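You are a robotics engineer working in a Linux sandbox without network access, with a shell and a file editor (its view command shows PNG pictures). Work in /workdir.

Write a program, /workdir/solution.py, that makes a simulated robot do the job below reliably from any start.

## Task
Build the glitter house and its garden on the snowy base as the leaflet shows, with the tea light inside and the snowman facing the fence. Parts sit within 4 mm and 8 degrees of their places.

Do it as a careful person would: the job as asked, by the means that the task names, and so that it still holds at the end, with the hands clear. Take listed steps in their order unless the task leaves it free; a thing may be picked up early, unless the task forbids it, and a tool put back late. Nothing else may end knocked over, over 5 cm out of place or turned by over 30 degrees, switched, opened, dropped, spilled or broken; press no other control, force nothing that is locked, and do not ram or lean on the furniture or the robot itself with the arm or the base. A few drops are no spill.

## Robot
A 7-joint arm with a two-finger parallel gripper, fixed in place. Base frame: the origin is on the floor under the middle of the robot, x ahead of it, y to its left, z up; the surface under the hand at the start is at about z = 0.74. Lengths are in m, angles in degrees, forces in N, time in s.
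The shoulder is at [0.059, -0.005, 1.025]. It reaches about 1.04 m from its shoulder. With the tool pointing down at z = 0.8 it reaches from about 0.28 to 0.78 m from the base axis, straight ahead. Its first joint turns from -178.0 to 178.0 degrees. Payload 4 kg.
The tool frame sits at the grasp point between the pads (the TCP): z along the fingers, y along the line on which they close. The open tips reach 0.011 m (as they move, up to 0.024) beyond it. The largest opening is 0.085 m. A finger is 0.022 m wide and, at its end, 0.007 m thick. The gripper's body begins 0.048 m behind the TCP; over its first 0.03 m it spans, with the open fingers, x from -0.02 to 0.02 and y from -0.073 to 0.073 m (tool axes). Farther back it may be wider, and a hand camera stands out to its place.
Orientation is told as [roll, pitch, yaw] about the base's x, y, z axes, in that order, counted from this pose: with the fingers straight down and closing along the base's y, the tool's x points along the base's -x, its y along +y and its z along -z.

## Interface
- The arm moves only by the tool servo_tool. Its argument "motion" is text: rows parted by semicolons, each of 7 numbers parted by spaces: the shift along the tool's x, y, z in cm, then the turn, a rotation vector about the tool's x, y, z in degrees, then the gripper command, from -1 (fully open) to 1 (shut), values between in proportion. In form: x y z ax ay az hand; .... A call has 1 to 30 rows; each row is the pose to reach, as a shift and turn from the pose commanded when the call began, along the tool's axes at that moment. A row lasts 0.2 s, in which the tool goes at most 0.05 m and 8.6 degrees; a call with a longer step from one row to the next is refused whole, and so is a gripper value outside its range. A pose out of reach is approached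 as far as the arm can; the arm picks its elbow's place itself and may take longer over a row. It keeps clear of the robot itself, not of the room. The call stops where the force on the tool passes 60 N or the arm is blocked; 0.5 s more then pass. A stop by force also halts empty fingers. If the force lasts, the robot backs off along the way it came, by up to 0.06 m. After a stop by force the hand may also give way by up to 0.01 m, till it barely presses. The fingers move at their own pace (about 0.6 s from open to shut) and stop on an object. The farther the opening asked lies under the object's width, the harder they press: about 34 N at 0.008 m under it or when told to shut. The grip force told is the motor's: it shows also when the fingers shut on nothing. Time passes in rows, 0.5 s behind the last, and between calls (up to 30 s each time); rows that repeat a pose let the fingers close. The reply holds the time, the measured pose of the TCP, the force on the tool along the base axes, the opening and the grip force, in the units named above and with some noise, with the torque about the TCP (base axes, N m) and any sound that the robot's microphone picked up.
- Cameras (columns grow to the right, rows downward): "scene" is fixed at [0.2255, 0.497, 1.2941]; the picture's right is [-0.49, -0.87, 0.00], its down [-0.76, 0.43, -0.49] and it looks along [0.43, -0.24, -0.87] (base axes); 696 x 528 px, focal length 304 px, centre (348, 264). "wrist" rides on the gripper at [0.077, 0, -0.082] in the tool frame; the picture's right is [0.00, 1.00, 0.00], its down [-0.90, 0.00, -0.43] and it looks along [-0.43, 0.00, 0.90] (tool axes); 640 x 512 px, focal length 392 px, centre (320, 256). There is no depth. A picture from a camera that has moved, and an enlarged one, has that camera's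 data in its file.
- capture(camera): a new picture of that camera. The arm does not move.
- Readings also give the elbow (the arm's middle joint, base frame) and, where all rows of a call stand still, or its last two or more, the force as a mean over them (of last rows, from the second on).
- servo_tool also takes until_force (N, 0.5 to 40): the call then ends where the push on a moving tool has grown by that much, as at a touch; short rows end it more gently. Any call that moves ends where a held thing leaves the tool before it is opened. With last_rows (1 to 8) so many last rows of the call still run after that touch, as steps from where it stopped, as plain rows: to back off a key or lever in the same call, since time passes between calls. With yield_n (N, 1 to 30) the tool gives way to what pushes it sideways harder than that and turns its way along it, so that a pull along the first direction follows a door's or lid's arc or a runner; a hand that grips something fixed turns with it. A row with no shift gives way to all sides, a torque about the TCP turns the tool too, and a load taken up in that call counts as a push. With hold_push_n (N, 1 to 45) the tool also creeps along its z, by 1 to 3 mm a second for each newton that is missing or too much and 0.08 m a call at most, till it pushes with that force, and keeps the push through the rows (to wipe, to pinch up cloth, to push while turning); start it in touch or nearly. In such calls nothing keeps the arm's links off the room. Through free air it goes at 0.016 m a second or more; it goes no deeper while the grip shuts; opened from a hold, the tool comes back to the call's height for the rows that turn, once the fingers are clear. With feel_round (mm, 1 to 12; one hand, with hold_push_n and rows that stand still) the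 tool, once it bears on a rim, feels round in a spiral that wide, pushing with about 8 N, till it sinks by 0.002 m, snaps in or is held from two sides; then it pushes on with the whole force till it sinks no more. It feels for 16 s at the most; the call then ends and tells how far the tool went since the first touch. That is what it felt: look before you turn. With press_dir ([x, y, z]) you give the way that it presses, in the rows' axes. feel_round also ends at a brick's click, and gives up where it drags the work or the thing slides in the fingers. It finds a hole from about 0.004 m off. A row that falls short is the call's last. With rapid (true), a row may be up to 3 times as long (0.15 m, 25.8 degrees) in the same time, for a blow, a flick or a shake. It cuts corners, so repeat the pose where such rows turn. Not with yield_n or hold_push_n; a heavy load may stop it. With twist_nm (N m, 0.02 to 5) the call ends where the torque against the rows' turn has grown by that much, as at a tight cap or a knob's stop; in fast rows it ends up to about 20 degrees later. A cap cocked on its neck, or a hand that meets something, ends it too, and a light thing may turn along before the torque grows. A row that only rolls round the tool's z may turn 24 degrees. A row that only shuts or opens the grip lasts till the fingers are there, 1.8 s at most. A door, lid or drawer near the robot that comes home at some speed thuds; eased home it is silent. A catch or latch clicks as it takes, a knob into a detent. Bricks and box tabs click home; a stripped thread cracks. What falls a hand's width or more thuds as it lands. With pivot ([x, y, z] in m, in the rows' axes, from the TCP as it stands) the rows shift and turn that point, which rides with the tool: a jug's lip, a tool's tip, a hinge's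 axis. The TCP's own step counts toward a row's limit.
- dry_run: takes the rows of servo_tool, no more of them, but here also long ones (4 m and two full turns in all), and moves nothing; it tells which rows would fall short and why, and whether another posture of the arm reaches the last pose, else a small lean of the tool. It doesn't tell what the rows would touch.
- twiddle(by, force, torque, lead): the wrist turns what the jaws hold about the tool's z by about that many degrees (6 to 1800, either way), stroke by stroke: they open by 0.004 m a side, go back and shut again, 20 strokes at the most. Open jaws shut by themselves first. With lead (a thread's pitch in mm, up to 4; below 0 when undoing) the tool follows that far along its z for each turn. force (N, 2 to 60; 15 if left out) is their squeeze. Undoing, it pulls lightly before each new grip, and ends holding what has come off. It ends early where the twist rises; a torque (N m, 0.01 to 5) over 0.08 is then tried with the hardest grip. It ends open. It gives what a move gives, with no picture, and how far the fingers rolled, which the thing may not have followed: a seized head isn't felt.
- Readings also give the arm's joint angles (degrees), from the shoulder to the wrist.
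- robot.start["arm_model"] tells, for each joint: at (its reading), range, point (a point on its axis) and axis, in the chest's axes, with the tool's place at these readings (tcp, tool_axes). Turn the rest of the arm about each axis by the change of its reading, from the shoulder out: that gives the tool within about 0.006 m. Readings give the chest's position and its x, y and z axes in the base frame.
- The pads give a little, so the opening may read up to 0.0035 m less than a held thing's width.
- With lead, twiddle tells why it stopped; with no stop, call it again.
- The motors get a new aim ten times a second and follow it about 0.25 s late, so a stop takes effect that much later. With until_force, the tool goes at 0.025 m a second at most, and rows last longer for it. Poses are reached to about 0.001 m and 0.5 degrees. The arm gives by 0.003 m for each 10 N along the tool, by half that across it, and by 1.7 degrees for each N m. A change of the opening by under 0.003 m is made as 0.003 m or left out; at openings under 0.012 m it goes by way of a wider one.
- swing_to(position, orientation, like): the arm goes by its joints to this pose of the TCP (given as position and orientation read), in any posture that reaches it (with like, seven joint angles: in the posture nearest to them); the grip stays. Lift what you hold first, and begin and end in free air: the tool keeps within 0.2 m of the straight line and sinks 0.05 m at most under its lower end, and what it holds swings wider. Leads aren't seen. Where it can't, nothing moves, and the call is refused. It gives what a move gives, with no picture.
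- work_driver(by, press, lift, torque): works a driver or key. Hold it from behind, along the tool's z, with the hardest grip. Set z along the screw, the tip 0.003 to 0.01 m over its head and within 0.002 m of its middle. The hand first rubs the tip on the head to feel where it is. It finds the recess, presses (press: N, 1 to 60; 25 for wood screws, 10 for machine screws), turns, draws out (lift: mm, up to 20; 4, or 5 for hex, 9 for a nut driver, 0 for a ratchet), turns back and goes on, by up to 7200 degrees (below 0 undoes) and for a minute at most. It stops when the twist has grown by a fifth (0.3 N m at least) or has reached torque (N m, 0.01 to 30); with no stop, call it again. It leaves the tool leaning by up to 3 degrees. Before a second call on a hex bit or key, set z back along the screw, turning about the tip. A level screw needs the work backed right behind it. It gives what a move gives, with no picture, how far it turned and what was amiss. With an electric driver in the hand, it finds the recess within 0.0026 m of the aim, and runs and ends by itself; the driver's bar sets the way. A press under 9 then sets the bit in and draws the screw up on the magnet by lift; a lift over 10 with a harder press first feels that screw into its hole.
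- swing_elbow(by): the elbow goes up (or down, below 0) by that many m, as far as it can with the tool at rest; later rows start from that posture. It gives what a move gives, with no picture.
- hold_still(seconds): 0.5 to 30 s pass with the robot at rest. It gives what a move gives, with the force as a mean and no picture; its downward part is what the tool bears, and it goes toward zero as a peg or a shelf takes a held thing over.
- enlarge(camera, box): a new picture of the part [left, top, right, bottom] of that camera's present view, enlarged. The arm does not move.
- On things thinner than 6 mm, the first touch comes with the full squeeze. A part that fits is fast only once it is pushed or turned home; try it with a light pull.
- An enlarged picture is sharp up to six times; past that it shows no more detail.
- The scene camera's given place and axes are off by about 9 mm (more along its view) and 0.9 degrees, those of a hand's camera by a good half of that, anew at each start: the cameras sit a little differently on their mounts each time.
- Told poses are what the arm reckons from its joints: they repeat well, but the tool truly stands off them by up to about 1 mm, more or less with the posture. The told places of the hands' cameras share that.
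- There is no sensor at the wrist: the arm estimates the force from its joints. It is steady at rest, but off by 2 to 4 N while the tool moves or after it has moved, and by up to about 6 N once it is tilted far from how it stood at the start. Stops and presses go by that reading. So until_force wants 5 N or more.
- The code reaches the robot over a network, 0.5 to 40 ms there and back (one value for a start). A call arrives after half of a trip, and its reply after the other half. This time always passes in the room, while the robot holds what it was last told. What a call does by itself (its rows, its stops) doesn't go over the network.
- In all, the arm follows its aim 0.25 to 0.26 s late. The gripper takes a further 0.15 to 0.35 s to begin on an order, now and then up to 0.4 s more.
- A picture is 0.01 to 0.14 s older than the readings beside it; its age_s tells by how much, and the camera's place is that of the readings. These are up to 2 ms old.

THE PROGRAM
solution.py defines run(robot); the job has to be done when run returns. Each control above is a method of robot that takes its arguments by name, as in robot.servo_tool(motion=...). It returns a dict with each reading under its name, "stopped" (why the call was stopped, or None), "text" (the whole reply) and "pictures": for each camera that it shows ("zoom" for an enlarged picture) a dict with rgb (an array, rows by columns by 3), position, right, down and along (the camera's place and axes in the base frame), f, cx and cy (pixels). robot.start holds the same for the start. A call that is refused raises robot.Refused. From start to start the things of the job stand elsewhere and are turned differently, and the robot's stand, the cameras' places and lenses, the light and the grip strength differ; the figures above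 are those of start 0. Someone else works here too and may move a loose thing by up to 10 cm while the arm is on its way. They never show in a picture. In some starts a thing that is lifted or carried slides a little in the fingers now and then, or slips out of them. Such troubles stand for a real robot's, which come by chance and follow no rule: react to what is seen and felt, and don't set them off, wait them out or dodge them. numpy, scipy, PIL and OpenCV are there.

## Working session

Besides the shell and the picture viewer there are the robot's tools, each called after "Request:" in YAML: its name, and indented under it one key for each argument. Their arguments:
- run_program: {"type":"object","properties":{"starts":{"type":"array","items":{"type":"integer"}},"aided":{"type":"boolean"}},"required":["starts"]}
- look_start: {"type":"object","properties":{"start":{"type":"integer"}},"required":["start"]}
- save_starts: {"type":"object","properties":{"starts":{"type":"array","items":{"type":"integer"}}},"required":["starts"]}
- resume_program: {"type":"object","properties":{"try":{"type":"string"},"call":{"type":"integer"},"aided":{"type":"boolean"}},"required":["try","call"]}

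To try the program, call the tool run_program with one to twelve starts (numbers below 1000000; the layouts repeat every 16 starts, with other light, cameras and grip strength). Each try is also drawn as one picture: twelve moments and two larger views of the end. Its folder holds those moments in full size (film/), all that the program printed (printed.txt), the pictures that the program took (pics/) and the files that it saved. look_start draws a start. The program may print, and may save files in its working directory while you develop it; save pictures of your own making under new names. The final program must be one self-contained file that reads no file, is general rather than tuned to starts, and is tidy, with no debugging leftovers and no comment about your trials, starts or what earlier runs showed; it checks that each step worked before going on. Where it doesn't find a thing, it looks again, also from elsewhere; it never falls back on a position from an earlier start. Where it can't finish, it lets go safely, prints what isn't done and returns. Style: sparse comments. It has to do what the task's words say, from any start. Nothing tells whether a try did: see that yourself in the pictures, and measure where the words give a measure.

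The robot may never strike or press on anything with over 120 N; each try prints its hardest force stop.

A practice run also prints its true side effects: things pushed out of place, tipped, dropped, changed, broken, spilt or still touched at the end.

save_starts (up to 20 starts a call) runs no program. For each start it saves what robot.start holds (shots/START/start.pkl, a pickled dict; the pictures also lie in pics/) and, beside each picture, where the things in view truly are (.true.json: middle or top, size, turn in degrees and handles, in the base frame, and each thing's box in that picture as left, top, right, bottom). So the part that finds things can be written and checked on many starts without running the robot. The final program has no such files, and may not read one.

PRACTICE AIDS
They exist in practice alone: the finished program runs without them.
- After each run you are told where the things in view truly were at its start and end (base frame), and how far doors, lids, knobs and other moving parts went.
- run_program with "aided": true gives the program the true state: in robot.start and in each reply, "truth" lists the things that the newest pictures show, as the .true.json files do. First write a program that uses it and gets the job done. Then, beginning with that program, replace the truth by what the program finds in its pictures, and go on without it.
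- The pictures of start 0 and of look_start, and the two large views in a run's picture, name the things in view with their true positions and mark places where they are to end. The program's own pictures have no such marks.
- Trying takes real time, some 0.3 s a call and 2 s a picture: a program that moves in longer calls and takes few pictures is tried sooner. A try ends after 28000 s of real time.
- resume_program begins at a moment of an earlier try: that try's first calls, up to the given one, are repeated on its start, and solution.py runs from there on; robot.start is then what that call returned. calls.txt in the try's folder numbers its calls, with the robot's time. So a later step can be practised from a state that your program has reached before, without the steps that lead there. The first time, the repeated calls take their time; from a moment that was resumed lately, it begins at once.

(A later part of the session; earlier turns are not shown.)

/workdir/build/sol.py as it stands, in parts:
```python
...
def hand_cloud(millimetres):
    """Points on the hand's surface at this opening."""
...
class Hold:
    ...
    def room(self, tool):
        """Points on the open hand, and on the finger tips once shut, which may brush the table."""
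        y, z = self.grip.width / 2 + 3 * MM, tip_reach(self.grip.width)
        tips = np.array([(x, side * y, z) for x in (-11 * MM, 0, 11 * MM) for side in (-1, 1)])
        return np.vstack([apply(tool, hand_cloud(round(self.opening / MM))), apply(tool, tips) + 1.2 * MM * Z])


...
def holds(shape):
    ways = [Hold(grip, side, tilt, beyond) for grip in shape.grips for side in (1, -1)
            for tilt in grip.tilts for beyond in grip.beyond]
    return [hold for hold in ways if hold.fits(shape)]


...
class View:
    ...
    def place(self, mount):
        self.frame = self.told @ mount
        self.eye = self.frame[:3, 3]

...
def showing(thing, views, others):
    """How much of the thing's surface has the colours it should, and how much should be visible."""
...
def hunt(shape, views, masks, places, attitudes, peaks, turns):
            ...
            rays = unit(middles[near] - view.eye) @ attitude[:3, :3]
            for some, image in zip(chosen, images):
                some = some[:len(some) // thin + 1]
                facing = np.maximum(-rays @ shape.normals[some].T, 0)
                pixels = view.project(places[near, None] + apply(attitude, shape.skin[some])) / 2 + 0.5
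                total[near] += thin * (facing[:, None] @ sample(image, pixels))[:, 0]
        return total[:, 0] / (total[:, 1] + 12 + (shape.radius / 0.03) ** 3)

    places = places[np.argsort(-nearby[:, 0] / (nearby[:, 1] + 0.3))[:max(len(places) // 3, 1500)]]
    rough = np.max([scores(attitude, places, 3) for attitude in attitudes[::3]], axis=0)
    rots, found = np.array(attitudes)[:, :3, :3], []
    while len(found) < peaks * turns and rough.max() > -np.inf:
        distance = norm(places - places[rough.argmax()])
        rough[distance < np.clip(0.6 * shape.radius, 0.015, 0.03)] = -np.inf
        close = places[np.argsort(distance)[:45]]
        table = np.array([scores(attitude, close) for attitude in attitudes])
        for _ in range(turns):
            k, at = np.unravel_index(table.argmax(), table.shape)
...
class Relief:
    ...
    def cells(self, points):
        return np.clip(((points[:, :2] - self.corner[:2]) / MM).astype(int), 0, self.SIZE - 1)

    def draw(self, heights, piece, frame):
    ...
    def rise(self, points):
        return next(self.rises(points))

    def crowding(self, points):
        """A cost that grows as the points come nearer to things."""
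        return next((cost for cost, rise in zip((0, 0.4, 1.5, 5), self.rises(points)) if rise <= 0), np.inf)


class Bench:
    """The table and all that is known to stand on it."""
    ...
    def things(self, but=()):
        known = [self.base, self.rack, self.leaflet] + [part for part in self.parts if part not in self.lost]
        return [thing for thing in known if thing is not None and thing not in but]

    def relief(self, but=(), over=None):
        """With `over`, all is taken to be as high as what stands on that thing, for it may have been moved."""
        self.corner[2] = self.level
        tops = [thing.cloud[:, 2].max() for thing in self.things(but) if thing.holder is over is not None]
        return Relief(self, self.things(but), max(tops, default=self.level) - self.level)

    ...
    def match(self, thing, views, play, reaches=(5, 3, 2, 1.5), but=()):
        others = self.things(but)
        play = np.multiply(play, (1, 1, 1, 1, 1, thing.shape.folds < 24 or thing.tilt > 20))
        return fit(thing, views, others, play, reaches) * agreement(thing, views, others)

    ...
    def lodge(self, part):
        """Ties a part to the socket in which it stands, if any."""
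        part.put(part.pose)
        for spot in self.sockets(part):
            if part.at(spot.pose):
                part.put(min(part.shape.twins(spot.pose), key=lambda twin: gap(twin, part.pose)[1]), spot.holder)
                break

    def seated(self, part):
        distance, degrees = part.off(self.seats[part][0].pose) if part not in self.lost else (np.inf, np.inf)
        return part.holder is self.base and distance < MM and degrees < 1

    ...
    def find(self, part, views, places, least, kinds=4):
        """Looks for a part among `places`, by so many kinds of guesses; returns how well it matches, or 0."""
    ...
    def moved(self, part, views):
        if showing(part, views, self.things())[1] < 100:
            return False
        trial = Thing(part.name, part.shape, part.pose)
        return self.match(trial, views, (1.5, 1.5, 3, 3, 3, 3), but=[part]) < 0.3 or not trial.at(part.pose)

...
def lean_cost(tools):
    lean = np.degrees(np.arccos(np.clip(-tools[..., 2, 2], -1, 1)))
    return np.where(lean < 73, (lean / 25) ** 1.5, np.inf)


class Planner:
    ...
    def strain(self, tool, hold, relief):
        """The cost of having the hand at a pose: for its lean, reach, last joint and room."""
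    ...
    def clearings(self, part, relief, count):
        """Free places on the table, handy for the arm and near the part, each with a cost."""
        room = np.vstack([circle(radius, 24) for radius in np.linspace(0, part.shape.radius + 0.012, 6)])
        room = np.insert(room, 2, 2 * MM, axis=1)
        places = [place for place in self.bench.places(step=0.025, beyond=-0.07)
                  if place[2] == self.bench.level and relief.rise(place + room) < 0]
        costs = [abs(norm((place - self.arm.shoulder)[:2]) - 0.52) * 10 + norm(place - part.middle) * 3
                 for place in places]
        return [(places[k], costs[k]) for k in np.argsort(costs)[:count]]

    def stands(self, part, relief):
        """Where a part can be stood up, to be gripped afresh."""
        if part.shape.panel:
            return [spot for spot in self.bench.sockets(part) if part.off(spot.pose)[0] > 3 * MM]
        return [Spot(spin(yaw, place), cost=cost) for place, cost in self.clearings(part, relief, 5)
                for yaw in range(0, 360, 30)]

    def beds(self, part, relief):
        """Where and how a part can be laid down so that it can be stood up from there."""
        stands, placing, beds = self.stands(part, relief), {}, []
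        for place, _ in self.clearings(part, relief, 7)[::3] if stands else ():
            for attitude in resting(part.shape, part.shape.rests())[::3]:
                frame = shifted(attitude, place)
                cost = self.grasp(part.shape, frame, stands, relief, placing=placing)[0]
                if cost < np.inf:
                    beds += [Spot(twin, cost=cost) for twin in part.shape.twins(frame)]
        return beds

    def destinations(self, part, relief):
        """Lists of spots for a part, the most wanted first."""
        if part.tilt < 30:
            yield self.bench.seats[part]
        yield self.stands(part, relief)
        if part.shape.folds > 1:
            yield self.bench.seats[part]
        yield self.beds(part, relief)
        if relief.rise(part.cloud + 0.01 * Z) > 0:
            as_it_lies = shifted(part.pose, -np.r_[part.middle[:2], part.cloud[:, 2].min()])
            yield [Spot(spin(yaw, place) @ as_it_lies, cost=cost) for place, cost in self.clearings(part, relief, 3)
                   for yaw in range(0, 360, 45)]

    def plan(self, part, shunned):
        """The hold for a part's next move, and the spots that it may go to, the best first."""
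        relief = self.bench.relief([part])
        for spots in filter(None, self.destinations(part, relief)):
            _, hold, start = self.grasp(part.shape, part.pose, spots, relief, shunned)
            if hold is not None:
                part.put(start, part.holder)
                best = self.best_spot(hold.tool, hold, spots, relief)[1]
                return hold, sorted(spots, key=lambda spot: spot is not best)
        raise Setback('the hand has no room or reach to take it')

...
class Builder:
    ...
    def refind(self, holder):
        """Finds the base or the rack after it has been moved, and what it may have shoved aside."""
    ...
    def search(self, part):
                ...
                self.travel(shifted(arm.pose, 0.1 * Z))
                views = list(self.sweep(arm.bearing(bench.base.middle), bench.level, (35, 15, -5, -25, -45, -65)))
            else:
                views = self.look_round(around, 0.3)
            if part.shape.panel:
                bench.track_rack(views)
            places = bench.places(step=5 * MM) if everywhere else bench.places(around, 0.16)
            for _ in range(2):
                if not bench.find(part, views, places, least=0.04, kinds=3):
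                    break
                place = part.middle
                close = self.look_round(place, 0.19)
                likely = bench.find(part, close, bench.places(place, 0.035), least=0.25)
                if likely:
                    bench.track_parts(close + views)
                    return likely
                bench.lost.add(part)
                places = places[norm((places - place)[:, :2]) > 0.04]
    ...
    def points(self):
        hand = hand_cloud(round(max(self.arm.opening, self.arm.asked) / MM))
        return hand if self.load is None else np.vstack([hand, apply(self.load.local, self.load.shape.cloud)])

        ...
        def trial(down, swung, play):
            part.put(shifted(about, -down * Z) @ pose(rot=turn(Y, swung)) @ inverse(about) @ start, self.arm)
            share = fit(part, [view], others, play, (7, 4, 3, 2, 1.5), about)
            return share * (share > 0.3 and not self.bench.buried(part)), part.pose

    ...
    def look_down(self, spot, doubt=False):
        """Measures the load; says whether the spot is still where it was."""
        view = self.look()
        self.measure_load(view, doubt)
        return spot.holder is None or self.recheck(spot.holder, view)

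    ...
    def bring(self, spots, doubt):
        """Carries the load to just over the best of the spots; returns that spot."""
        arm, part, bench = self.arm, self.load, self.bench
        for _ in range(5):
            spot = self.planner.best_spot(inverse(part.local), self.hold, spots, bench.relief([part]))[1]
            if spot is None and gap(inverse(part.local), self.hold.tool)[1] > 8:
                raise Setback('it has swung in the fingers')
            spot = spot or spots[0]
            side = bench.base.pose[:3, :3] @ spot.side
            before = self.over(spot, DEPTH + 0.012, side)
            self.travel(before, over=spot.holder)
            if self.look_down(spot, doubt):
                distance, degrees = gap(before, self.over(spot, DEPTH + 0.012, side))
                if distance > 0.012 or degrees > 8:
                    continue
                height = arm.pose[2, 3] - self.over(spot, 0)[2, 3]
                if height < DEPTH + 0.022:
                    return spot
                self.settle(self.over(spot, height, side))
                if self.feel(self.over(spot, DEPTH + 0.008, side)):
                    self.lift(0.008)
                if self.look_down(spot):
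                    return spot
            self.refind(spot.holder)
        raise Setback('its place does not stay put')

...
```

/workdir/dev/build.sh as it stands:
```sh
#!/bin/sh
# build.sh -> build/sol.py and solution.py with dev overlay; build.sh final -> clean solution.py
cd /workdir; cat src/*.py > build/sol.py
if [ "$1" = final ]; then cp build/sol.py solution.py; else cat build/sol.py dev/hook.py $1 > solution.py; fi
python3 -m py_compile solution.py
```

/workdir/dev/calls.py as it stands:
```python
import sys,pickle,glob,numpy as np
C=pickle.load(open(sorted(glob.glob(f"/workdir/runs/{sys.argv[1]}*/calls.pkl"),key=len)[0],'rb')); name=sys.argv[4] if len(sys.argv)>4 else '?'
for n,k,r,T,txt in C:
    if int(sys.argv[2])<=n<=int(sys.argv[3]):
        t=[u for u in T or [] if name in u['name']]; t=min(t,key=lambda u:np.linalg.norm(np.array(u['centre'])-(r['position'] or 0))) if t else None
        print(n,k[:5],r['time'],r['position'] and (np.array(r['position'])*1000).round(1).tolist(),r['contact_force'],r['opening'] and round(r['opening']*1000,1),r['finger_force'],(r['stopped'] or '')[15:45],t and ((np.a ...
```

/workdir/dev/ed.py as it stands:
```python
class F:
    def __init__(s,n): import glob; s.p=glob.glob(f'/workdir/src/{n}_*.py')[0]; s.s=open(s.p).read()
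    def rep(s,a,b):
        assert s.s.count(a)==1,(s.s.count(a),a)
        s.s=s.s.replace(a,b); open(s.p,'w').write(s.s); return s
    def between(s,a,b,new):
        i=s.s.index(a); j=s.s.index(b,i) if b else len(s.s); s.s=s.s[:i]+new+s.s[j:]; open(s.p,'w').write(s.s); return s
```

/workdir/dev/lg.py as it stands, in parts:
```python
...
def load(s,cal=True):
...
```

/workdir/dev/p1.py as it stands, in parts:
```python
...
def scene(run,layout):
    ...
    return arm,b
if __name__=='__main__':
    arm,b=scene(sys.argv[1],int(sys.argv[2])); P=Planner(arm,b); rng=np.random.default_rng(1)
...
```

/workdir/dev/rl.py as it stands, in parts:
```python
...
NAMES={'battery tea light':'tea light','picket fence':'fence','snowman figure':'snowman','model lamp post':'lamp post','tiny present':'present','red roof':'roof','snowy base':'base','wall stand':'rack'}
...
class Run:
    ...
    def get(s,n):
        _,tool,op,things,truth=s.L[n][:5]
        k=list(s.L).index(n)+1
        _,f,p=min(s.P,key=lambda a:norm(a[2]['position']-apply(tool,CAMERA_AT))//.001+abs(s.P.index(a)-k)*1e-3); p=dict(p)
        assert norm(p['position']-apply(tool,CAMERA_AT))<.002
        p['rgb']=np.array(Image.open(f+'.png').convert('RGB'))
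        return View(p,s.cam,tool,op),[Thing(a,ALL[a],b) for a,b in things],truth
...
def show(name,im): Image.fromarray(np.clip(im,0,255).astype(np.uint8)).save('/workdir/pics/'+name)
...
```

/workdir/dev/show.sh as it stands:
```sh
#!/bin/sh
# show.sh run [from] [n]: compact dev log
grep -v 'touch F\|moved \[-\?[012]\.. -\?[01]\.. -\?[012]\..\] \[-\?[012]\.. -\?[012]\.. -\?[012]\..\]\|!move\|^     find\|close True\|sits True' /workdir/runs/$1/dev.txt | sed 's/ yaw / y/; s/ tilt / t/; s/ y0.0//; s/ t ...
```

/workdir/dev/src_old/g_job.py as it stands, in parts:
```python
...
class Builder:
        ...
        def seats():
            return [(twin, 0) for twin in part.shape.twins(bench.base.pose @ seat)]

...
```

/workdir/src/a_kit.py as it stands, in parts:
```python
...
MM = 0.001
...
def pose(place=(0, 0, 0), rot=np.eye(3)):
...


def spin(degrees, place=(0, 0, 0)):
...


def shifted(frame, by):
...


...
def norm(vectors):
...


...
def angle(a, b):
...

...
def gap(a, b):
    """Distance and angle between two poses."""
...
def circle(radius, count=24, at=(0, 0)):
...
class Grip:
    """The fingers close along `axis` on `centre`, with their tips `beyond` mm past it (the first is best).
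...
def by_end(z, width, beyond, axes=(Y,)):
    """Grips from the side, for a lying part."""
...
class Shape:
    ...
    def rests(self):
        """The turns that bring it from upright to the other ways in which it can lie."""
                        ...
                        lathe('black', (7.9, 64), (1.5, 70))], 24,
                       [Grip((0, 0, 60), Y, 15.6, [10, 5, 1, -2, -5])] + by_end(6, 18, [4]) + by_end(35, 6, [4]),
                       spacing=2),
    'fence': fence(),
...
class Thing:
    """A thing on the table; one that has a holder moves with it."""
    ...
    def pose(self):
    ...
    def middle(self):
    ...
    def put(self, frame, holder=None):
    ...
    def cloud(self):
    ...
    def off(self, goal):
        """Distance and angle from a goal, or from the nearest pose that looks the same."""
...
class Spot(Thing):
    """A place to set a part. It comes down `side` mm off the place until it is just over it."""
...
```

```bash
cd /workdir && grep -A8 'DROP #754' runs/021_start214/dev.txt | cut -c1-120; grep -A8 '^snowman' runs/021_start218/dev.txt | cut -c1-120 | head -12; grep -A4 '^lamp post' runs/021_start215/dev.txt | cut -c1-130 | sed -n '1,16p'; grep -A3 '^lamp post' runs/021_start221/dev.txt | cut -c1-130 | sed -n '5,12p'; cd dev; python3 calls.py 021_start214 752 757 snowman | cut -c1-150; cat h2.py
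```

```text
   DROP #754 at [40 -18 114]
   !put_in: it slipped out of the fingers
   !move: it slipped out of the fingers
     find snowman #766 5s 0.23 [22.0 80.6 -13.7] yaw 0.0 tilt 97.9/17
     find snowman #775 12s 0.00 
     find snowman #766 5s 0.14 [44.8 -26.2 -12.6] yaw 0.0 tilt 89.9/17
     find snowman #784 13s 0.00 
     find snowman #797 9s 0.36 [34.0 73.0 -13.7] yaw 0.0 tilt 97.8/17
     find snowman #806 13s 0.00 
snowman #694 t=1370 q 0.61 lean 0  to seat [0.2 -0.5 0.8] yaw 1.3 tilt 0.0/0
   close True q 0.50 19.4/23.9/24.4 15.8N [0.1 -0.6 -0.2] yaw 1.5 tilt 0.0/0
   load #706 s 0.73/0.73 moved [0.1 0.2 -1.1] [-0.8 -0.1 0.4] err [-0.4 0.6 -0.8] yaw 2.1 tilt 0.8/0
   DROP #710 at [42 -17 154]
   !put_in: it slipped out of the fingers
   !move: it slipped out of the fingers
     find snowman #722 5s 0.21 [52.5 63.8 -12.5] yaw 0.0 tilt 89.9/29
     find snowman #731 13s 0.00 
     find snowman #722 5s 0.14 [46.6 -47.2 -13.6] yaw 0.0 tilt 97.8/29
lamp post #668 t=1306 q 0.82 lean 0  to seat [0.9 -0.0 -0.4] yaw 0.0 tilt 0.0/0
   close True q 0.81 10.6/15.2/15.6 21.4N [0.9 -0.2 -0.4] yaw 0.0 tilt 0.0/0
   DROP #678 at [70 -102 215]
   !put_in: it slipped out of the fingers
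   !move: it slipped out of the fingers
--
lamp post #707 t=1387 q 0.76 lean 25  to stand [0.1 -0.0 -0.5] yaw 0.0 tilt 90.5/91
   close False q 0.70 10.6/10.8/15.6 0.7N [-0.5 0.6 -0.5] yaw 0.0 tilt 90.5/91
   !move: the fingers did not get hold of it
lamp post #718 t=1407 q 0.78 lean 25  to stand [0.4 0.5 -0.5] yaw 0.0 tilt 90.5/91
   close False q 0.81 10.6/10.8/15.6 0.1N [0.2 0.5 0.5] yaw 0.0 tilt 90.5/91
   !move: the fingers did not get hold of it
lamp post #727 t=1422 q 0.79 lean 25  to stand [0.4 -0.5 0.5] yaw 0.0 tilt 90.5/91
   close False q 0.70 10.6/10.8/15.6 0.0N [0.5 -0.1 0.5] yaw 0.0 tilt 90.5/91
   !move: the fingers did not get hold of it
lamp post #737 t=1441 q 0.78 lean 25  to stand [0.1 0.2 0.5] yaw 0.0 tilt 90.5/91
--
lamp post #1323 t=2859 q 0.75 lean 39  to bed [-1.2 1.1 1.6] yaw 0.0 tilt 91.2/91
   close False q 0.80 10.6/10.7/15.6 0.1N [-0.9 -0.2 2.6] yaw 0.0 tilt 91.2/91
   !move: the fingers did not get hold of it
lamp post #1332 t=2876 q 0.70 lean 39  to bed [-0.1 0.5 2.6] yaw 0.0 tilt 91.2/91
   close False q 0.65 10.6/10.7/15.6 0.1N [0.5 -0.3 2.6] yaw 0.0 tilt 91.2/91
   !move: the fingers did not get hold of it
lamp post #1343 t=2895 q 0.80 lean 32  to bed [-1.2 -0.5 2.6] yaw 0.0 tilt 91.2/91
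752 servo 1507.1 [425.7, 455.4, 923.0] [-1.5, 0.6, 0.5] 24.1 17.0  ([425, 456, 910], 0, 0.061) 
753 servo 1510.4 [426.0, 455.8, 853.7] [-0.4, -0.6, 1.0] 33.7 0.1  ([427, 448, 783], 18, 0.061) 
754 servo 1512.2 [426.0, 455.8, 853.7] [-0.4, -0.3, 1.0] 19.5 0.0  ([427, 448, 783], 17, 0.061) 
755 servo 1513.5 [426.0, 455.8, 853.7] [-0.4, -0.8, 1.1] 19.5 0.0  ([427, 448, 783], 17, 0.061) 
756 servo 1515.2 [426.0, 455.8, 853.7] [-0.5, -0.3, 0.9] 27.7 0.0  ([427, 448, 783], 17, 0.061) 
757 servo 1516.2 [426.0, 455.8, 853.7] [-0.4, -0.5, 1.1] 27.7 0.0  ([427, 448, 783], 17, 0.061) 
from rl import *
R=Run(sys.argv[1]); ims=[]; H=int(os.environ.get('H',110)); sc=int(os.environ.get('S',1))
for a in sys.argv[2:]:
    n,name=a.split(':'); n=int(n); n=min(R.L,key=lambda k:abs(k-n)); v,th,tr=R.get(n)
    c=[u for u in tr if name in u['name']]; c=sorted(c,key=lambda u:norm(u['centre']-v.hand[0].pose[:3,3]))
    ts=sorted([x for x in th if name in x.name],key=lambda x:norm(x.middle-v.hand[0].pose[:3,3]))[:1]
    t=Thing('',SHAPES['present'],pose(np.array(c[0]['centre'])-.014*Z)) if c else ts[0]
    im=crop(v,draw(v,th,sc,ts or th[:1]),t,sc,H).copy(); im=cv2.resize(im,(2*H*sc,)*2) if im.size else np.zeros((2*H*sc,2*H*sc,3),np.uint8)
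    cv2.putText(im,str(n),(3,14),0,.5,(255,255,255)); ims.append(im)
show('a.png',tile(ims,int(os.environ.get('C',5))))
```

```bash
cd /workdir && dev/show.sh 021_start221 1 400 | grep -v '!put_in: it sl\|!search\|no room' | cut -c1-120 | sed -n '/^door/,/^snowman/p' | uniq | head -70; dev/show.sh 021_start215 1 400 | sed -n '/^fence/,$p' | cut -c1-140; cd dev; H=110 S=1 C=6 python3 h2.py 021_start215 707:lamp 711:lamp 718:lamp 722:lamp; cp ../pics/a.png ../pics/b.png
```

```text
door gable #168 q 0.49 to seat [0.2 1.4 2.4] y-0.0
   DROP #182 at [-25 -2 120]
   search #207 q 0.75 at [-24 -5 53] [0.2 0.4 1.8] y-179.5 t4.4/4
door gable #211 q 0.51 lean 4 to seat [0.1 -0.4 1.8] y-179.4 t4.4/4
   in #229 off 0.7 0.0
inspected #244
roof #247 q 0.93 to seat [0.1 -0.4 1.9] y-0.3
   DROP #256 at [10 33 189]
   search #277 q 0.84 at [127 47 29] [0.7 -0.2 2.0] t132.0/132
GIVE UP the roof could not be put in place
blue tree #287 q 0.71 to seat [-0.3 -0.2 2.4]
   DROP #298 at [-92 46 151]
   amiss ['window gable']
   search #318 q 0.88 at [-92 46 37] [-0.2 -0.2 3.4]
blue tree #318 q 0.79 None [-0.2 -0.2 3.4]
inspected #328
window gable #330 q 0.75 lean 5 to seat [-0.4 1.5 1.9] y0.6 t4.6/5
   DROP #346 at [-24 58 97]
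   in #348 off 1.1 0.5
gold tree #355 q 0.88 to seat [0.0 1.4 1.9]
   DROP #364 at [-3 -126 122]
   search #387 q 0.89 at [-3 -126 37] [0.4 0.6 1.9]
gold tree #391 q 0.76 to seat [0.5 0.3 1.9]
   wiggle #408
   feel_round #411
   wiggle #425
   feel_round #428
   wiggle #441
   feel_round #444
   wiggle #458
   feel_round #461
   !put_in: it does not go in
   load #466 s 0.56/0.56 moved [-0.0 0.7 -3.0] [0.2 0.0 0.0] err [-2.9 -1.0 -5.0] t0.2/6
   in #470 lean 5 off 1.7 0.2
gold tree #476 q 0.85 to seat [-0.1 0.2 1.9]
   in #493 off 1.0 0.4
   amiss ['roof']
   search #525 q 0.82 at [139 54 30] [-0.3 0.4 2.5] t131.9/132
inspected #525
green tree #528 q 0.86 to seat [-0.0 0.1 2.4]
   DROP #536 at [328 -145 181]
   search #558 q 0.90 at [328 -144 45] [-0.1 0.3 2.4]
green tree #563 q 0.90 to seat [-0.7 0.5 2.4]
   in #580 off 2.0 0.4
inspected #594
present #597 q 0.80 to seat [-0.6 0.6 1.9] y-0.1
   DROP #604 at [159 -37 60]
   amiss ['low wall']
   search #628 q 0.79 at [158 -36 14] [-0.1 0.2 1.9] y-0.5
present #630 q 0.72 to seat [0.2 0.1 1.9] y-0.3
   wiggle #648
   in #650 off 1.1 0.2
   amiss ['tea light']
   !inspect: it was not found
   !approach: it was not found
GIVE UP the tea light could not be put in place
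snowman #1239 q 0.72 to seat [-0.1 0.2 2.4] y1.7
fence #777 q 0.59 lean 2 to seat [1.4 -0.6 -0.8] y-0.1 t1.6/0
   DROP #789 at [-87 -58 85]
   search #812 q 0.74 at [-72 -58 25] [1.4 -0.6 -0.4] y-0.6
fence #812 q 0.75 None [1.4 -0.6 -0.4] y-0.6
inspected #823
      #824 STOP stopped in row 19: the force on the tool passed its limit at 60 N (the F [0.0 -1.2 0.3]
   !approach: stopped in row 19: the force on the tool passed its limit at 60 N (the readings are from after the stop); the commanded pose i
   confirm fails fence #828 0.21
   search #849 q 0.56 at [-300 -71 22] [1.5 -0.2 -3.1] y0.1 t1.2/0
      #852 STOP stopped in row 4: the held thing left the tool; the commanded pose is  F [0.5 -2.5 3.6]
   !approach: stopped in row 4: the held thing left the tool; the commanded pose is now the measured one
fence #855 q 0.91 lean 1 to seat [-0.4 -0.2 -3.1] y-0.5 t1.2/0
   DROP #864 at [-303 -70 179]
   search #888 q 0.69 at [-301 -69 23] [0.9 -0.5 -2.0] y-0.1 t1.1/0
fence #890 q 0.92 lean 1 to seat [1.1 -0.0 -2.0] y0.1 t1.1/0
   in #908 off 1.4 0.2
inspected #922
end #924 sim 1828s real 1604ss
```

View /workdir/pics/b.png

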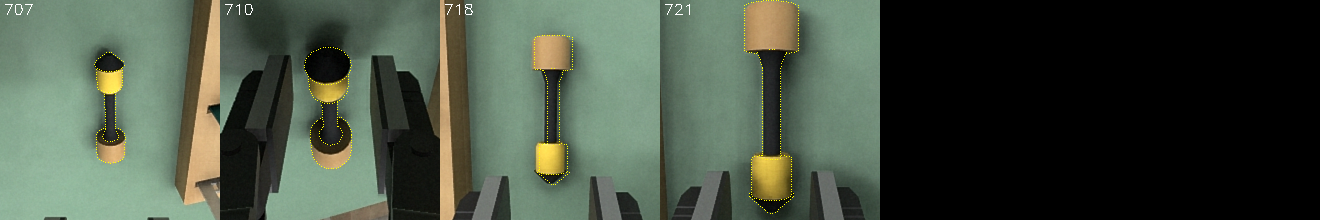

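```bash
cd /workdir/dev && python3 - <<'E'
from rl import *
C=pickle.load(open('/workdir/runs/021_start215/calls.pkl','rb'))
for n,k,r,T,txt in C:
    if 819<=n<=829 and k!='capture': print(n,k[:5],r['time'],np.array(r['position'])*1000,r['orientation'],r['joint angles'],r['elbow'],(r['stopped'] or '')[:40],[(u['name'][:6],u['centre'],u['yaw']) for u in T if u['name'] in('wall stand',)])
R=Run('021_start215'); v,th,tr=R.get(823)
print([(t.name,(t.middle*1000).round()) for t in th if t.name in('rack','fence','leaflet')])
E
grep -n '^82[345]' ../runs/021_start215/calls.txt | cut -c1-900
```

```text
819 servo 1611.6 [437.8 463.8 923.6] [-0.1, 9.9, -99.8] [40.1, 39.9, -14.6, 74.0, 5.1, 58.4, 27.2] [0.2689, 0.1689, 1.349]  []
821 servo 1616.2 [424.3 447.2 924.8] [-0.4, 9.4, 13.9] [33.0, 53.8, -40.0, 54.4, 24.6, 87.2, 129.8] [0.347, 0.178, 1.277]  []
822 servo 1617.5 [423.6 446.2 924. ] [0.0, 9.8, 20.0] [33.0, 54.3, -41.0, 53.9, 25.7, 88.2, 135.3] [0.349, 0.1791, 1.274]  []
824 servo 1623.6 [166.6 531.4 801.2] [-0.1, -0.9, -54.5] [69.0, 48.3, -17.6, 83.1, 17.3, 52.0, 33.6] [0.1779, 0.29, 1.3061] stopped in row 19: the force on the tool [('wall s', [0.241, 0.598, 0.749], -61.0)]
825 servo 1625.1 [166.7 531.5 801.2] [-0.1, -0.9, -54.5] [69.0, 48.3, -17.6, 83.1, 17.3, 52.0, 33.6] [0.1779, 0.29, 1.3061]  [('wall s', [0.24, 0.598, 0.749], -61.0)]
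826 servo 1629.9 [160.  534.7 823.2] [0.6, 0.8, -179.1] [87.7, 45.0, 13.8, 83.0, -10.9, 53.7, -70.3] [0.0781, 0.2981, 1.3212]  [('wall s', [0.24, 0.598, 0.749], -61.0)]
827 servo 1632.6 [155.2 534.6 821.2] [-0.6, 0.6, 122.6] [97.0, 47.0, 29.8, 84.2, -25.0, 55.6, -118.4] [0.028, 0.3079, 1.3098]  [('wall s', [0.24, 0.598, 0.749], -61.0)]
829 servo 1633.6 [155.2 534.6 821.2] [-0.6, 0.6, 122.6] [97.0, 46.9, 29.8, 84.2, -25.0, 55.6, -118.3] [0.028, 0.3079, 1.3098]  [('wall s', [0.24, 0.598, 0.749], -61.0)]
[('rack', array([255., 596., 749.])), ('leaflet', array([592., 632., 872.])), ('fence', array([344., 437., 765.])), ('fence', array([156., 535., 764.]))]
823:823 1617.5 s capture
824:824 1623.6 s servo_tool
825:825 1625.1 s servo_tool
```

```bash
cd /workdir/dev && cat > i2.py <<'E'
from p1 import *
import re
def at(R,n,arm_layout=None):
    th=R.get(n)[1]; b=Bench(th[0].pose); b.rack,b.leaflet=th[1],th[2]
    for t in th[3:]:
        c=[p for p in b.parts if p.name==t.name and p in b.lost]; p=min(c,key=lambda p:norm(b.seats[p][0].pose[:3,3]-t.pose[:3,3])); p.put(t.pose); b.lost.discard(p)
    for p in b.parts:
        if p not in b.lost: b.lodge(p)
    return b
if __name__=='__main__':
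  for run in sys.argv[1:]:
    R=Run(run)
    for n in [int(x) for x in re.findall(r'inspected #(\d+)',open(R.d+'/dev.txt').read())][:7]+([660] if run.endswith('221') else []):
        ks=[k for k in R.L if k<=n][-3:]; V=[R.get(k)[0] for k in ks]; b=at(R,ks[-1]); o=''
        if b.seated(b.parts[5]): continue
        for p in b.parts[:5]:
            if not b.seated(p): continue
            tot,cnt=showing(p,V,b.things()); t=Thing(p.name,p.shape,p.pose); q=b.match(t,V,(1.5,1.5,3,3,3,3),but=[p]); e=t.off(p.pose)
            o+=f' {p.name[:2]}{cnt:.0f}:{tot/(cnt+1)*100:.0f}/{q*100:.0f},{e[0]*1000:.1f},{e[1]:.0f}'
        print(run[-3:],n,o)
E
python3 i2.py 021_start221 021_start218 021_start215 021_start214; cat > r1.py <<'E'
from i2 import *
R=Run(sys.argv[1]); n=max(k for k in R.L if k<=int(sys.argv[3])); arm,b0=scene(sys.argv[1],int(sys.argv[2])); b=at(R,n); b.top,b.clutter,b.corner=b0.top,b0.clutter,b0.corner
F=[f for f in pickle.load(open(R.d+'/finds.pkl','rb')) if f[1][-1]==n and f[4]]; p=b.parts[F[0][0]]; p.put(F[0][5]); b.lost.discard(p)
P=Planner(arm,b); rel=b.relief([p]); cnt=Counter()
for h in holds(p.shape):
    t=p.pose@h.tool
    why='axis' if abs(t[2,1])>=.75 else 'lean' if lean_cost(t)==np.inf else 'room' if rel.crowding(h.room(t))==np.inf else 'arm' if P.strain(t,h,rel)==np.inf else 'ok'
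    cnt[round(h.grip.width*1000),why]+=1
print(p.name,sorted(cnt.items()))
try: h,sp=P.plan(p,[]); print('plan',h.grip.width,len(sp))
except Setback as e: print(e)
c=rel.cells(p.middle[None])[0]; im=np.dstack([np.clip(rel.maps[0]*1800+40,0,255)]*3).astype(np.uint8)
for u in rel.cells(p.cloud): im[u[0],u[1]]=(255,60,60)
show('a.png',np.hstack([cv2.resize(im[c[0]-200:c[0]+200,c[1]-200:c[1]+200][::-1,::-1],(512,512)),draw(R.get(n)[0],b.things(),1,[p])]))
E
python3 r1.py 021_start221 13 277
```

```text
221 166  te507:77/73,0.4,1 wi487:92/83,0.4,1 lo260:90/80,0.7,0 lo305:81/74,0.1,1
221 244  te450:37/34,0.6,1 wi490:91/81,0.7,1 lo254:81/69,0.7,1 lo287:78/68,0.9,0 do423:83/70,0.4,1
221 328  te449:36/33,1.2,1 lo254:82/74,1.3,0 lo288:77/61,4.7,5 do424:82/68,1.1,1
221 525  te6:48/22,0.4,0 wi108:84/75,0.7,1 lo0:0/0,0.0,0 lo540:87/67,2.1,0 do16:83/64,0.6,1
221 594  te449:32/29,0.9,1 wi490:90/83,0.5,0 lo254:77/68,0.8,0 lo287:77/67,0.5,0 do424:84/68,1.0,1
221 1287  wi486:90/84,1.5,0 lo254:80/68,1.3,1 lo290:75/66,0.9,0 do424:83/71,1.3,1
221 1436  wi487:90/84,1.1,0 lo255:81/70,0.7,1 lo290:76/63,1.2,0 do424:82/67,0.6,1
221 660  te189:27/23,0.4,1 wi238:87/74,1.0,1 lo348:79/69,1.4,1 lo575:85/55,0.8,1 do76:81/59,2.7,1
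218 80  te513:92/89,0.8,0 wi499:84/80,3.1,5
218 146  te513:91/86,0.6,0 wi493:85/78,3.1,5 lo314:40/23,0.7,1
218 298  te508:75/72,0.8,0 wi474:90/82,0.7,0 lo313:88/81,0.6,0 lo266:80/71,0.4,0
218 391  te503:37/31,0.8,1 wi343:89/82,0.6,0 lo268:81/74,0.8,0 lo286:68/62,0.5,0 do454:83/77,0.4,0
215 80  te513:72/45,0.6,0
215 142  te512:88/80,0.5,1 wi537:93/84,0.6,0 lo305:85/70,1.1,1
215 254  te470:45/41,0.6,0 wi513:92/79,0.6,0 lo293:78/67,0.5,1 lo257:81/72,0.7,1 do419:85/73,0.8,1
214 89  te512:95/93,1.2,0
214 131  te512:91/84,0.7,1 wi543:75/77,2.4,4
214 199  te512:87/83,0.8,1 wi536:91/83,0.8,1 lo269:90/80,0.6,0
214 281  te459:84/82,0.8,0 wi394:91/84,0.3,0 lo229:87/80,0.7,0 lo301:80/71,1.0,0
214 347  te444:39/37,0.7,0 wi511:91/83,0.2,0 lo261:80/67,0.3,0 lo300:80/68,0.6,0 do448:83/70,0.5,1
roof [((2, 'arm'), 25), ((2, 'axis'), 94), ((2, 'lean'), 28), ((2, 'ok'), 34), ((2, 'room'), 7), ((16, 'lean'), 266), ((16, 'ok'), 8), ((16, 'room'), 18), ((78, 'arm'), 2), ((78, 'lean'), 62), ((78, 'ok'), 13), ((78, 'room'), 19)]
the hand has no room or reach to take it
```

View /workdir/pics/a.png

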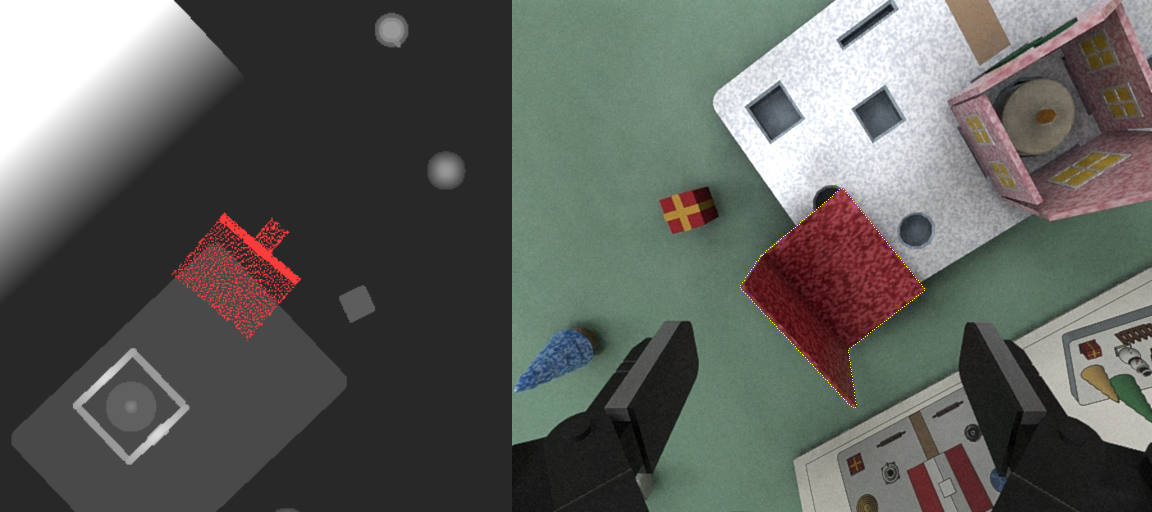

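```bash
cd /workdir/dev && cat >> r1.py <<'E'
S=P.stands(p,rel); print('stands',len(S),[(c[0]*1000).round() for c in P.clearings(p,rel,7)]); B=P.beds(p,rel); print('beds',len(B),Counter(round(angle(s.pose[:3,2],Z)) for s in B),[round(angle(r[:,2],Z)) for r in p.shape.rests()])
ok=[h for h in holds(p.shape) if abs((p.pose@h.tool)[2,1])<.75 and P.strain(p.pose@h.tool,h,rel)<np.inf]
c=Counter()
for h in ok:
    for s in B:
        t=s.pose@h.tool; c[round(h.grip.width*1000),'lean' if lean_cost(t)==np.inf else 'room' if rel.crowding(h.room(t))==np.inf else 'arm' if P.strain(t,h,rel)==np.inf else 'ok']+=1
print(c)
E
python3 r1.py 021_start221 13 277 | tail -3
```

```text
stands 0 []
beds 0 Counter() [118, 125, 125, 90, 144, 180]
Counter()
```

```bash
cd /workdir/dev && python3 - <<'E'
from ed import F
f=F('f')
f.between("        room = np.vstack([circle(radius, 24)","    def stands",'''        room = np.vstack([circle(radius, 24) for radius in np.linspace(0, part.shape.radius, 6)])
        room = np.insert(room, 2, 2 * MM, axis=1)
        places = [place for place in self.bench.places(step=0.02, beyond=-0.06) if place[2] == self.bench.level]
        costs = [abs(norm((place - self.arm.shoulder)[:2]) - 0.52) * 10 + norm(place - part.middle) * 3
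                 + relief.crowding(place + room) + (relief.rise(place + room * (1.4, 1.4, 1)) > 0) for place in places]
        return [(places[k], costs[k]) for k in np.argsort(costs)[:count] if costs[k] < np.inf]

''')
f.rep('''        if relief.rise(part.cloud + 0.01 * Z) > 0:
''','''        if relief.rise(part.cloud * (1, 1, 0) + (self.bench.level + 2 * MM) * Z) > 0:
''')
E
cd ..; dev/build.sh; cd dev; cat >> r1.py <<'E'
im=np.dstack([np.clip(rel.maps[0]*1800+40,0,255)]*3).astype(np.uint8)
for u in rel.cells(b.places(step=.01)): im[u[0],u[1]]=(0,255,0)
for u in rel.cells(np.array([c[0] for c in P.clearings(p,rel,7)]+[arm.shoulder])): cv2.circle(im,(int(u[1]),int(u[0])),6,(255,0,0),-1)
show('a.png',cv2.resize(im[::-1,::-1],(800,800),interpolation=cv2.INTER_AREA))
E
python3 r1.py 021_start221 13 277 | tail -4
```

```text
plan 0.016 80
stands 60 [array([488., 174., 742.]), array([468., 194., 742.]), array([508., 194., 742.]), array([468., 174., 742.]), array([608., 314., 742.]), array([488., 194., 742.]), array([448., 194., 742.])]
beds 80 Counter({90: 48, 118: 32}) [118, 125, 125, 90, 144, 180]
Counter({(2, 'lean'): 1792, (78, 'lean'): 800, (2, 'ok'): 571, (16, 'lean'): 512, (2, 'room'): 195, (78, 'ok'): 171, (2, 'arm'): 162, (16, 'ok'): 116, (78, 'room'): 47, (78, 'arm'): 22, (16, 'arm'): 12})
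```

View /workdir/pics/a.png

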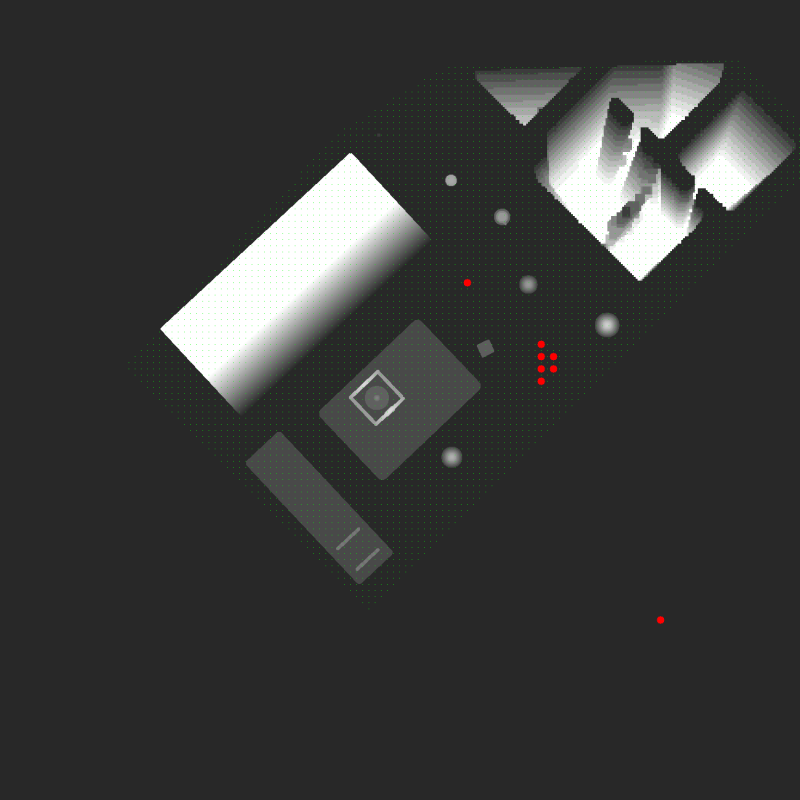

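```bash
cd /workdir/dev && python3 - <<'E'
from ed import F
f=F('f')
f.between("        costs = [abs(norm((place - self.arm.shoulder)","    def stands",'''        costs = np.array([abs(norm((place - self.arm.shoulder)[:2]) - 0.52) * 10 + norm(place - part.middle) * 3
                          + relief.crowding(place + room) + (relief.rise(place + room * (1.4, 1.4, 1)) > 0)
                          for place in places])
        for _ in range(count):
            best = costs.argmin()
            if costs[best] < np.inf:
                yield places[best], costs[best]
            costs[norm(places - places[best]) < 0.035] = np.inf

''')
f.rep("self.clearings(part, relief, 7)[::3] if stands","self.clearings(part, relief, 3) if stands")
f.between("        if relief.rise(part.cloud * (1, 1, 0)","    def plan",'''        as_it_lies = shifted(part.pose, -np.r_[part.middle[:2], part.cloud[:, 2].min()])
        yield [Spot(spin(yaw, place) @ as_it_lies, cost=cost) for place, cost in self.clearings(part, relief, 3)
               for yaw in range(0, 360, 45)]

''')
d=F('d')
d.rep('''    places = places[np.argsort(-nearby[:, 0] / (nearby[:, 1] + 0.3))[:max(len(places) // 3, 1500)]]
''','''    count = np.clip(len(places) // 3, 1500, 3_000_000 // len(attitudes))
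    places = places[np.argsort(-nearby[:, 0] / (nearby[:, 1] + 0.3))[:count]]
''')
a=F('a')
a.rep('''[Grip((0, 0, 60), Y, 15.6, [10, 5, 1, -2, -5])] + by_end(6, 18, [4]) + by_end(35, 6, [4]),
                       spacing=2),''','''[Grip((0, 0, 60), Y, 15.6, [10, 5, 3]), Grip((0, 0, 64), Y, 15.6, [5, 2], 2)]
                       + by_end(6, 18, [4]) + by_end(35, 6, [4]), spacing=2),''')
e=F('e')
e.rep("but=[part]) < 0.3 or not trial.at(part.pose)","but=[part]) < 0.18 or not trial.at(part.pose)")
g=F('g')
g.rep('''                if not bench.find(part, views, places, least=0.04, kinds=3):
''','''                if not (bench.find(part, views, places, 0.45, kinds=3) or bench.find(part, views, places, 0.04)):
''')
g.rep('''        hand = hand_cloud(round(max(self.arm.opening, self.arm.asked) / MM))
''','''        """Points on the hand, as it is and as it is asked to be, and on its load."""
        hand = np.vstack([hand_cloud(size) for size in {round(self.arm.opening / MM), round(self.arm.asked / MM)}])
''')
g.rep('''        arm, part, bench = self.arm, self.load, self.bench
        for _ in range(5):''','''        arm, part, bench, sure = self.arm, self.load, self.bench, False
        for _ in range(5):''')
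g.rep("            if self.look_down(spot, doubt):\n","            if self.look_down(spot, doubt) or sure:\n")
g.rep('''                if self.look_down(spot):
                    return spot
            self.refind(spot.holder)
''','''                if self.look_down(spot) or sure:
                    return spot
            before = spot.pose
            self.refind(spot.holder)
            sure = gap(before, spot.pose)[0] < 3 * MM
''')
E
cd ..; dev/build.sh; cd dev; cat > f1.py <<'E'
from i2 import *
# f1.py run layout call name : wide find on the 3 views ending at call
R=Run(sys.argv[1]); ks=[k for k in R.L if k<=int(sys.argv[3])][-3:]; V=[R.get(k)[0] for k in ks]; arm,b0=scene(sys.argv[1],int(sys.argv[2])); b=at(R,ks[-1]); b.top=b0.top
F=[f for f in pickle.load(open(R.d+'/finds.pkl','rb')) if f[1][-1]==ks[-1]][0]; p=b.parts[F[0]]; t=time.process_time()
q=b.find(p,V,b.places(F[2],.16),.04); u=[u for u in R.get(ks[-1])[2] if NAMES.get(u['name'],u['name'])==p.name]
print(p.name,'%.2f'%q,p.middle*1000,'%.0f'%p.tilt,[(x['centre'],x['tilt']) for x in u],'%.0fs'%(time.process_time()-t))
E
python3 f1.py 021_start214 6 766 & python3 f1.py 021_start218 10 722; wait
```

```text
snowman 0.24 [452.8 530.9 769.8] 84 [([0.427, 0.448, 0.783], 17)] 16s
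snowman 0.26 [385.1 538.3 770. ] 84 [([0.338, 0.475, 0.783], 29)] 17s
```

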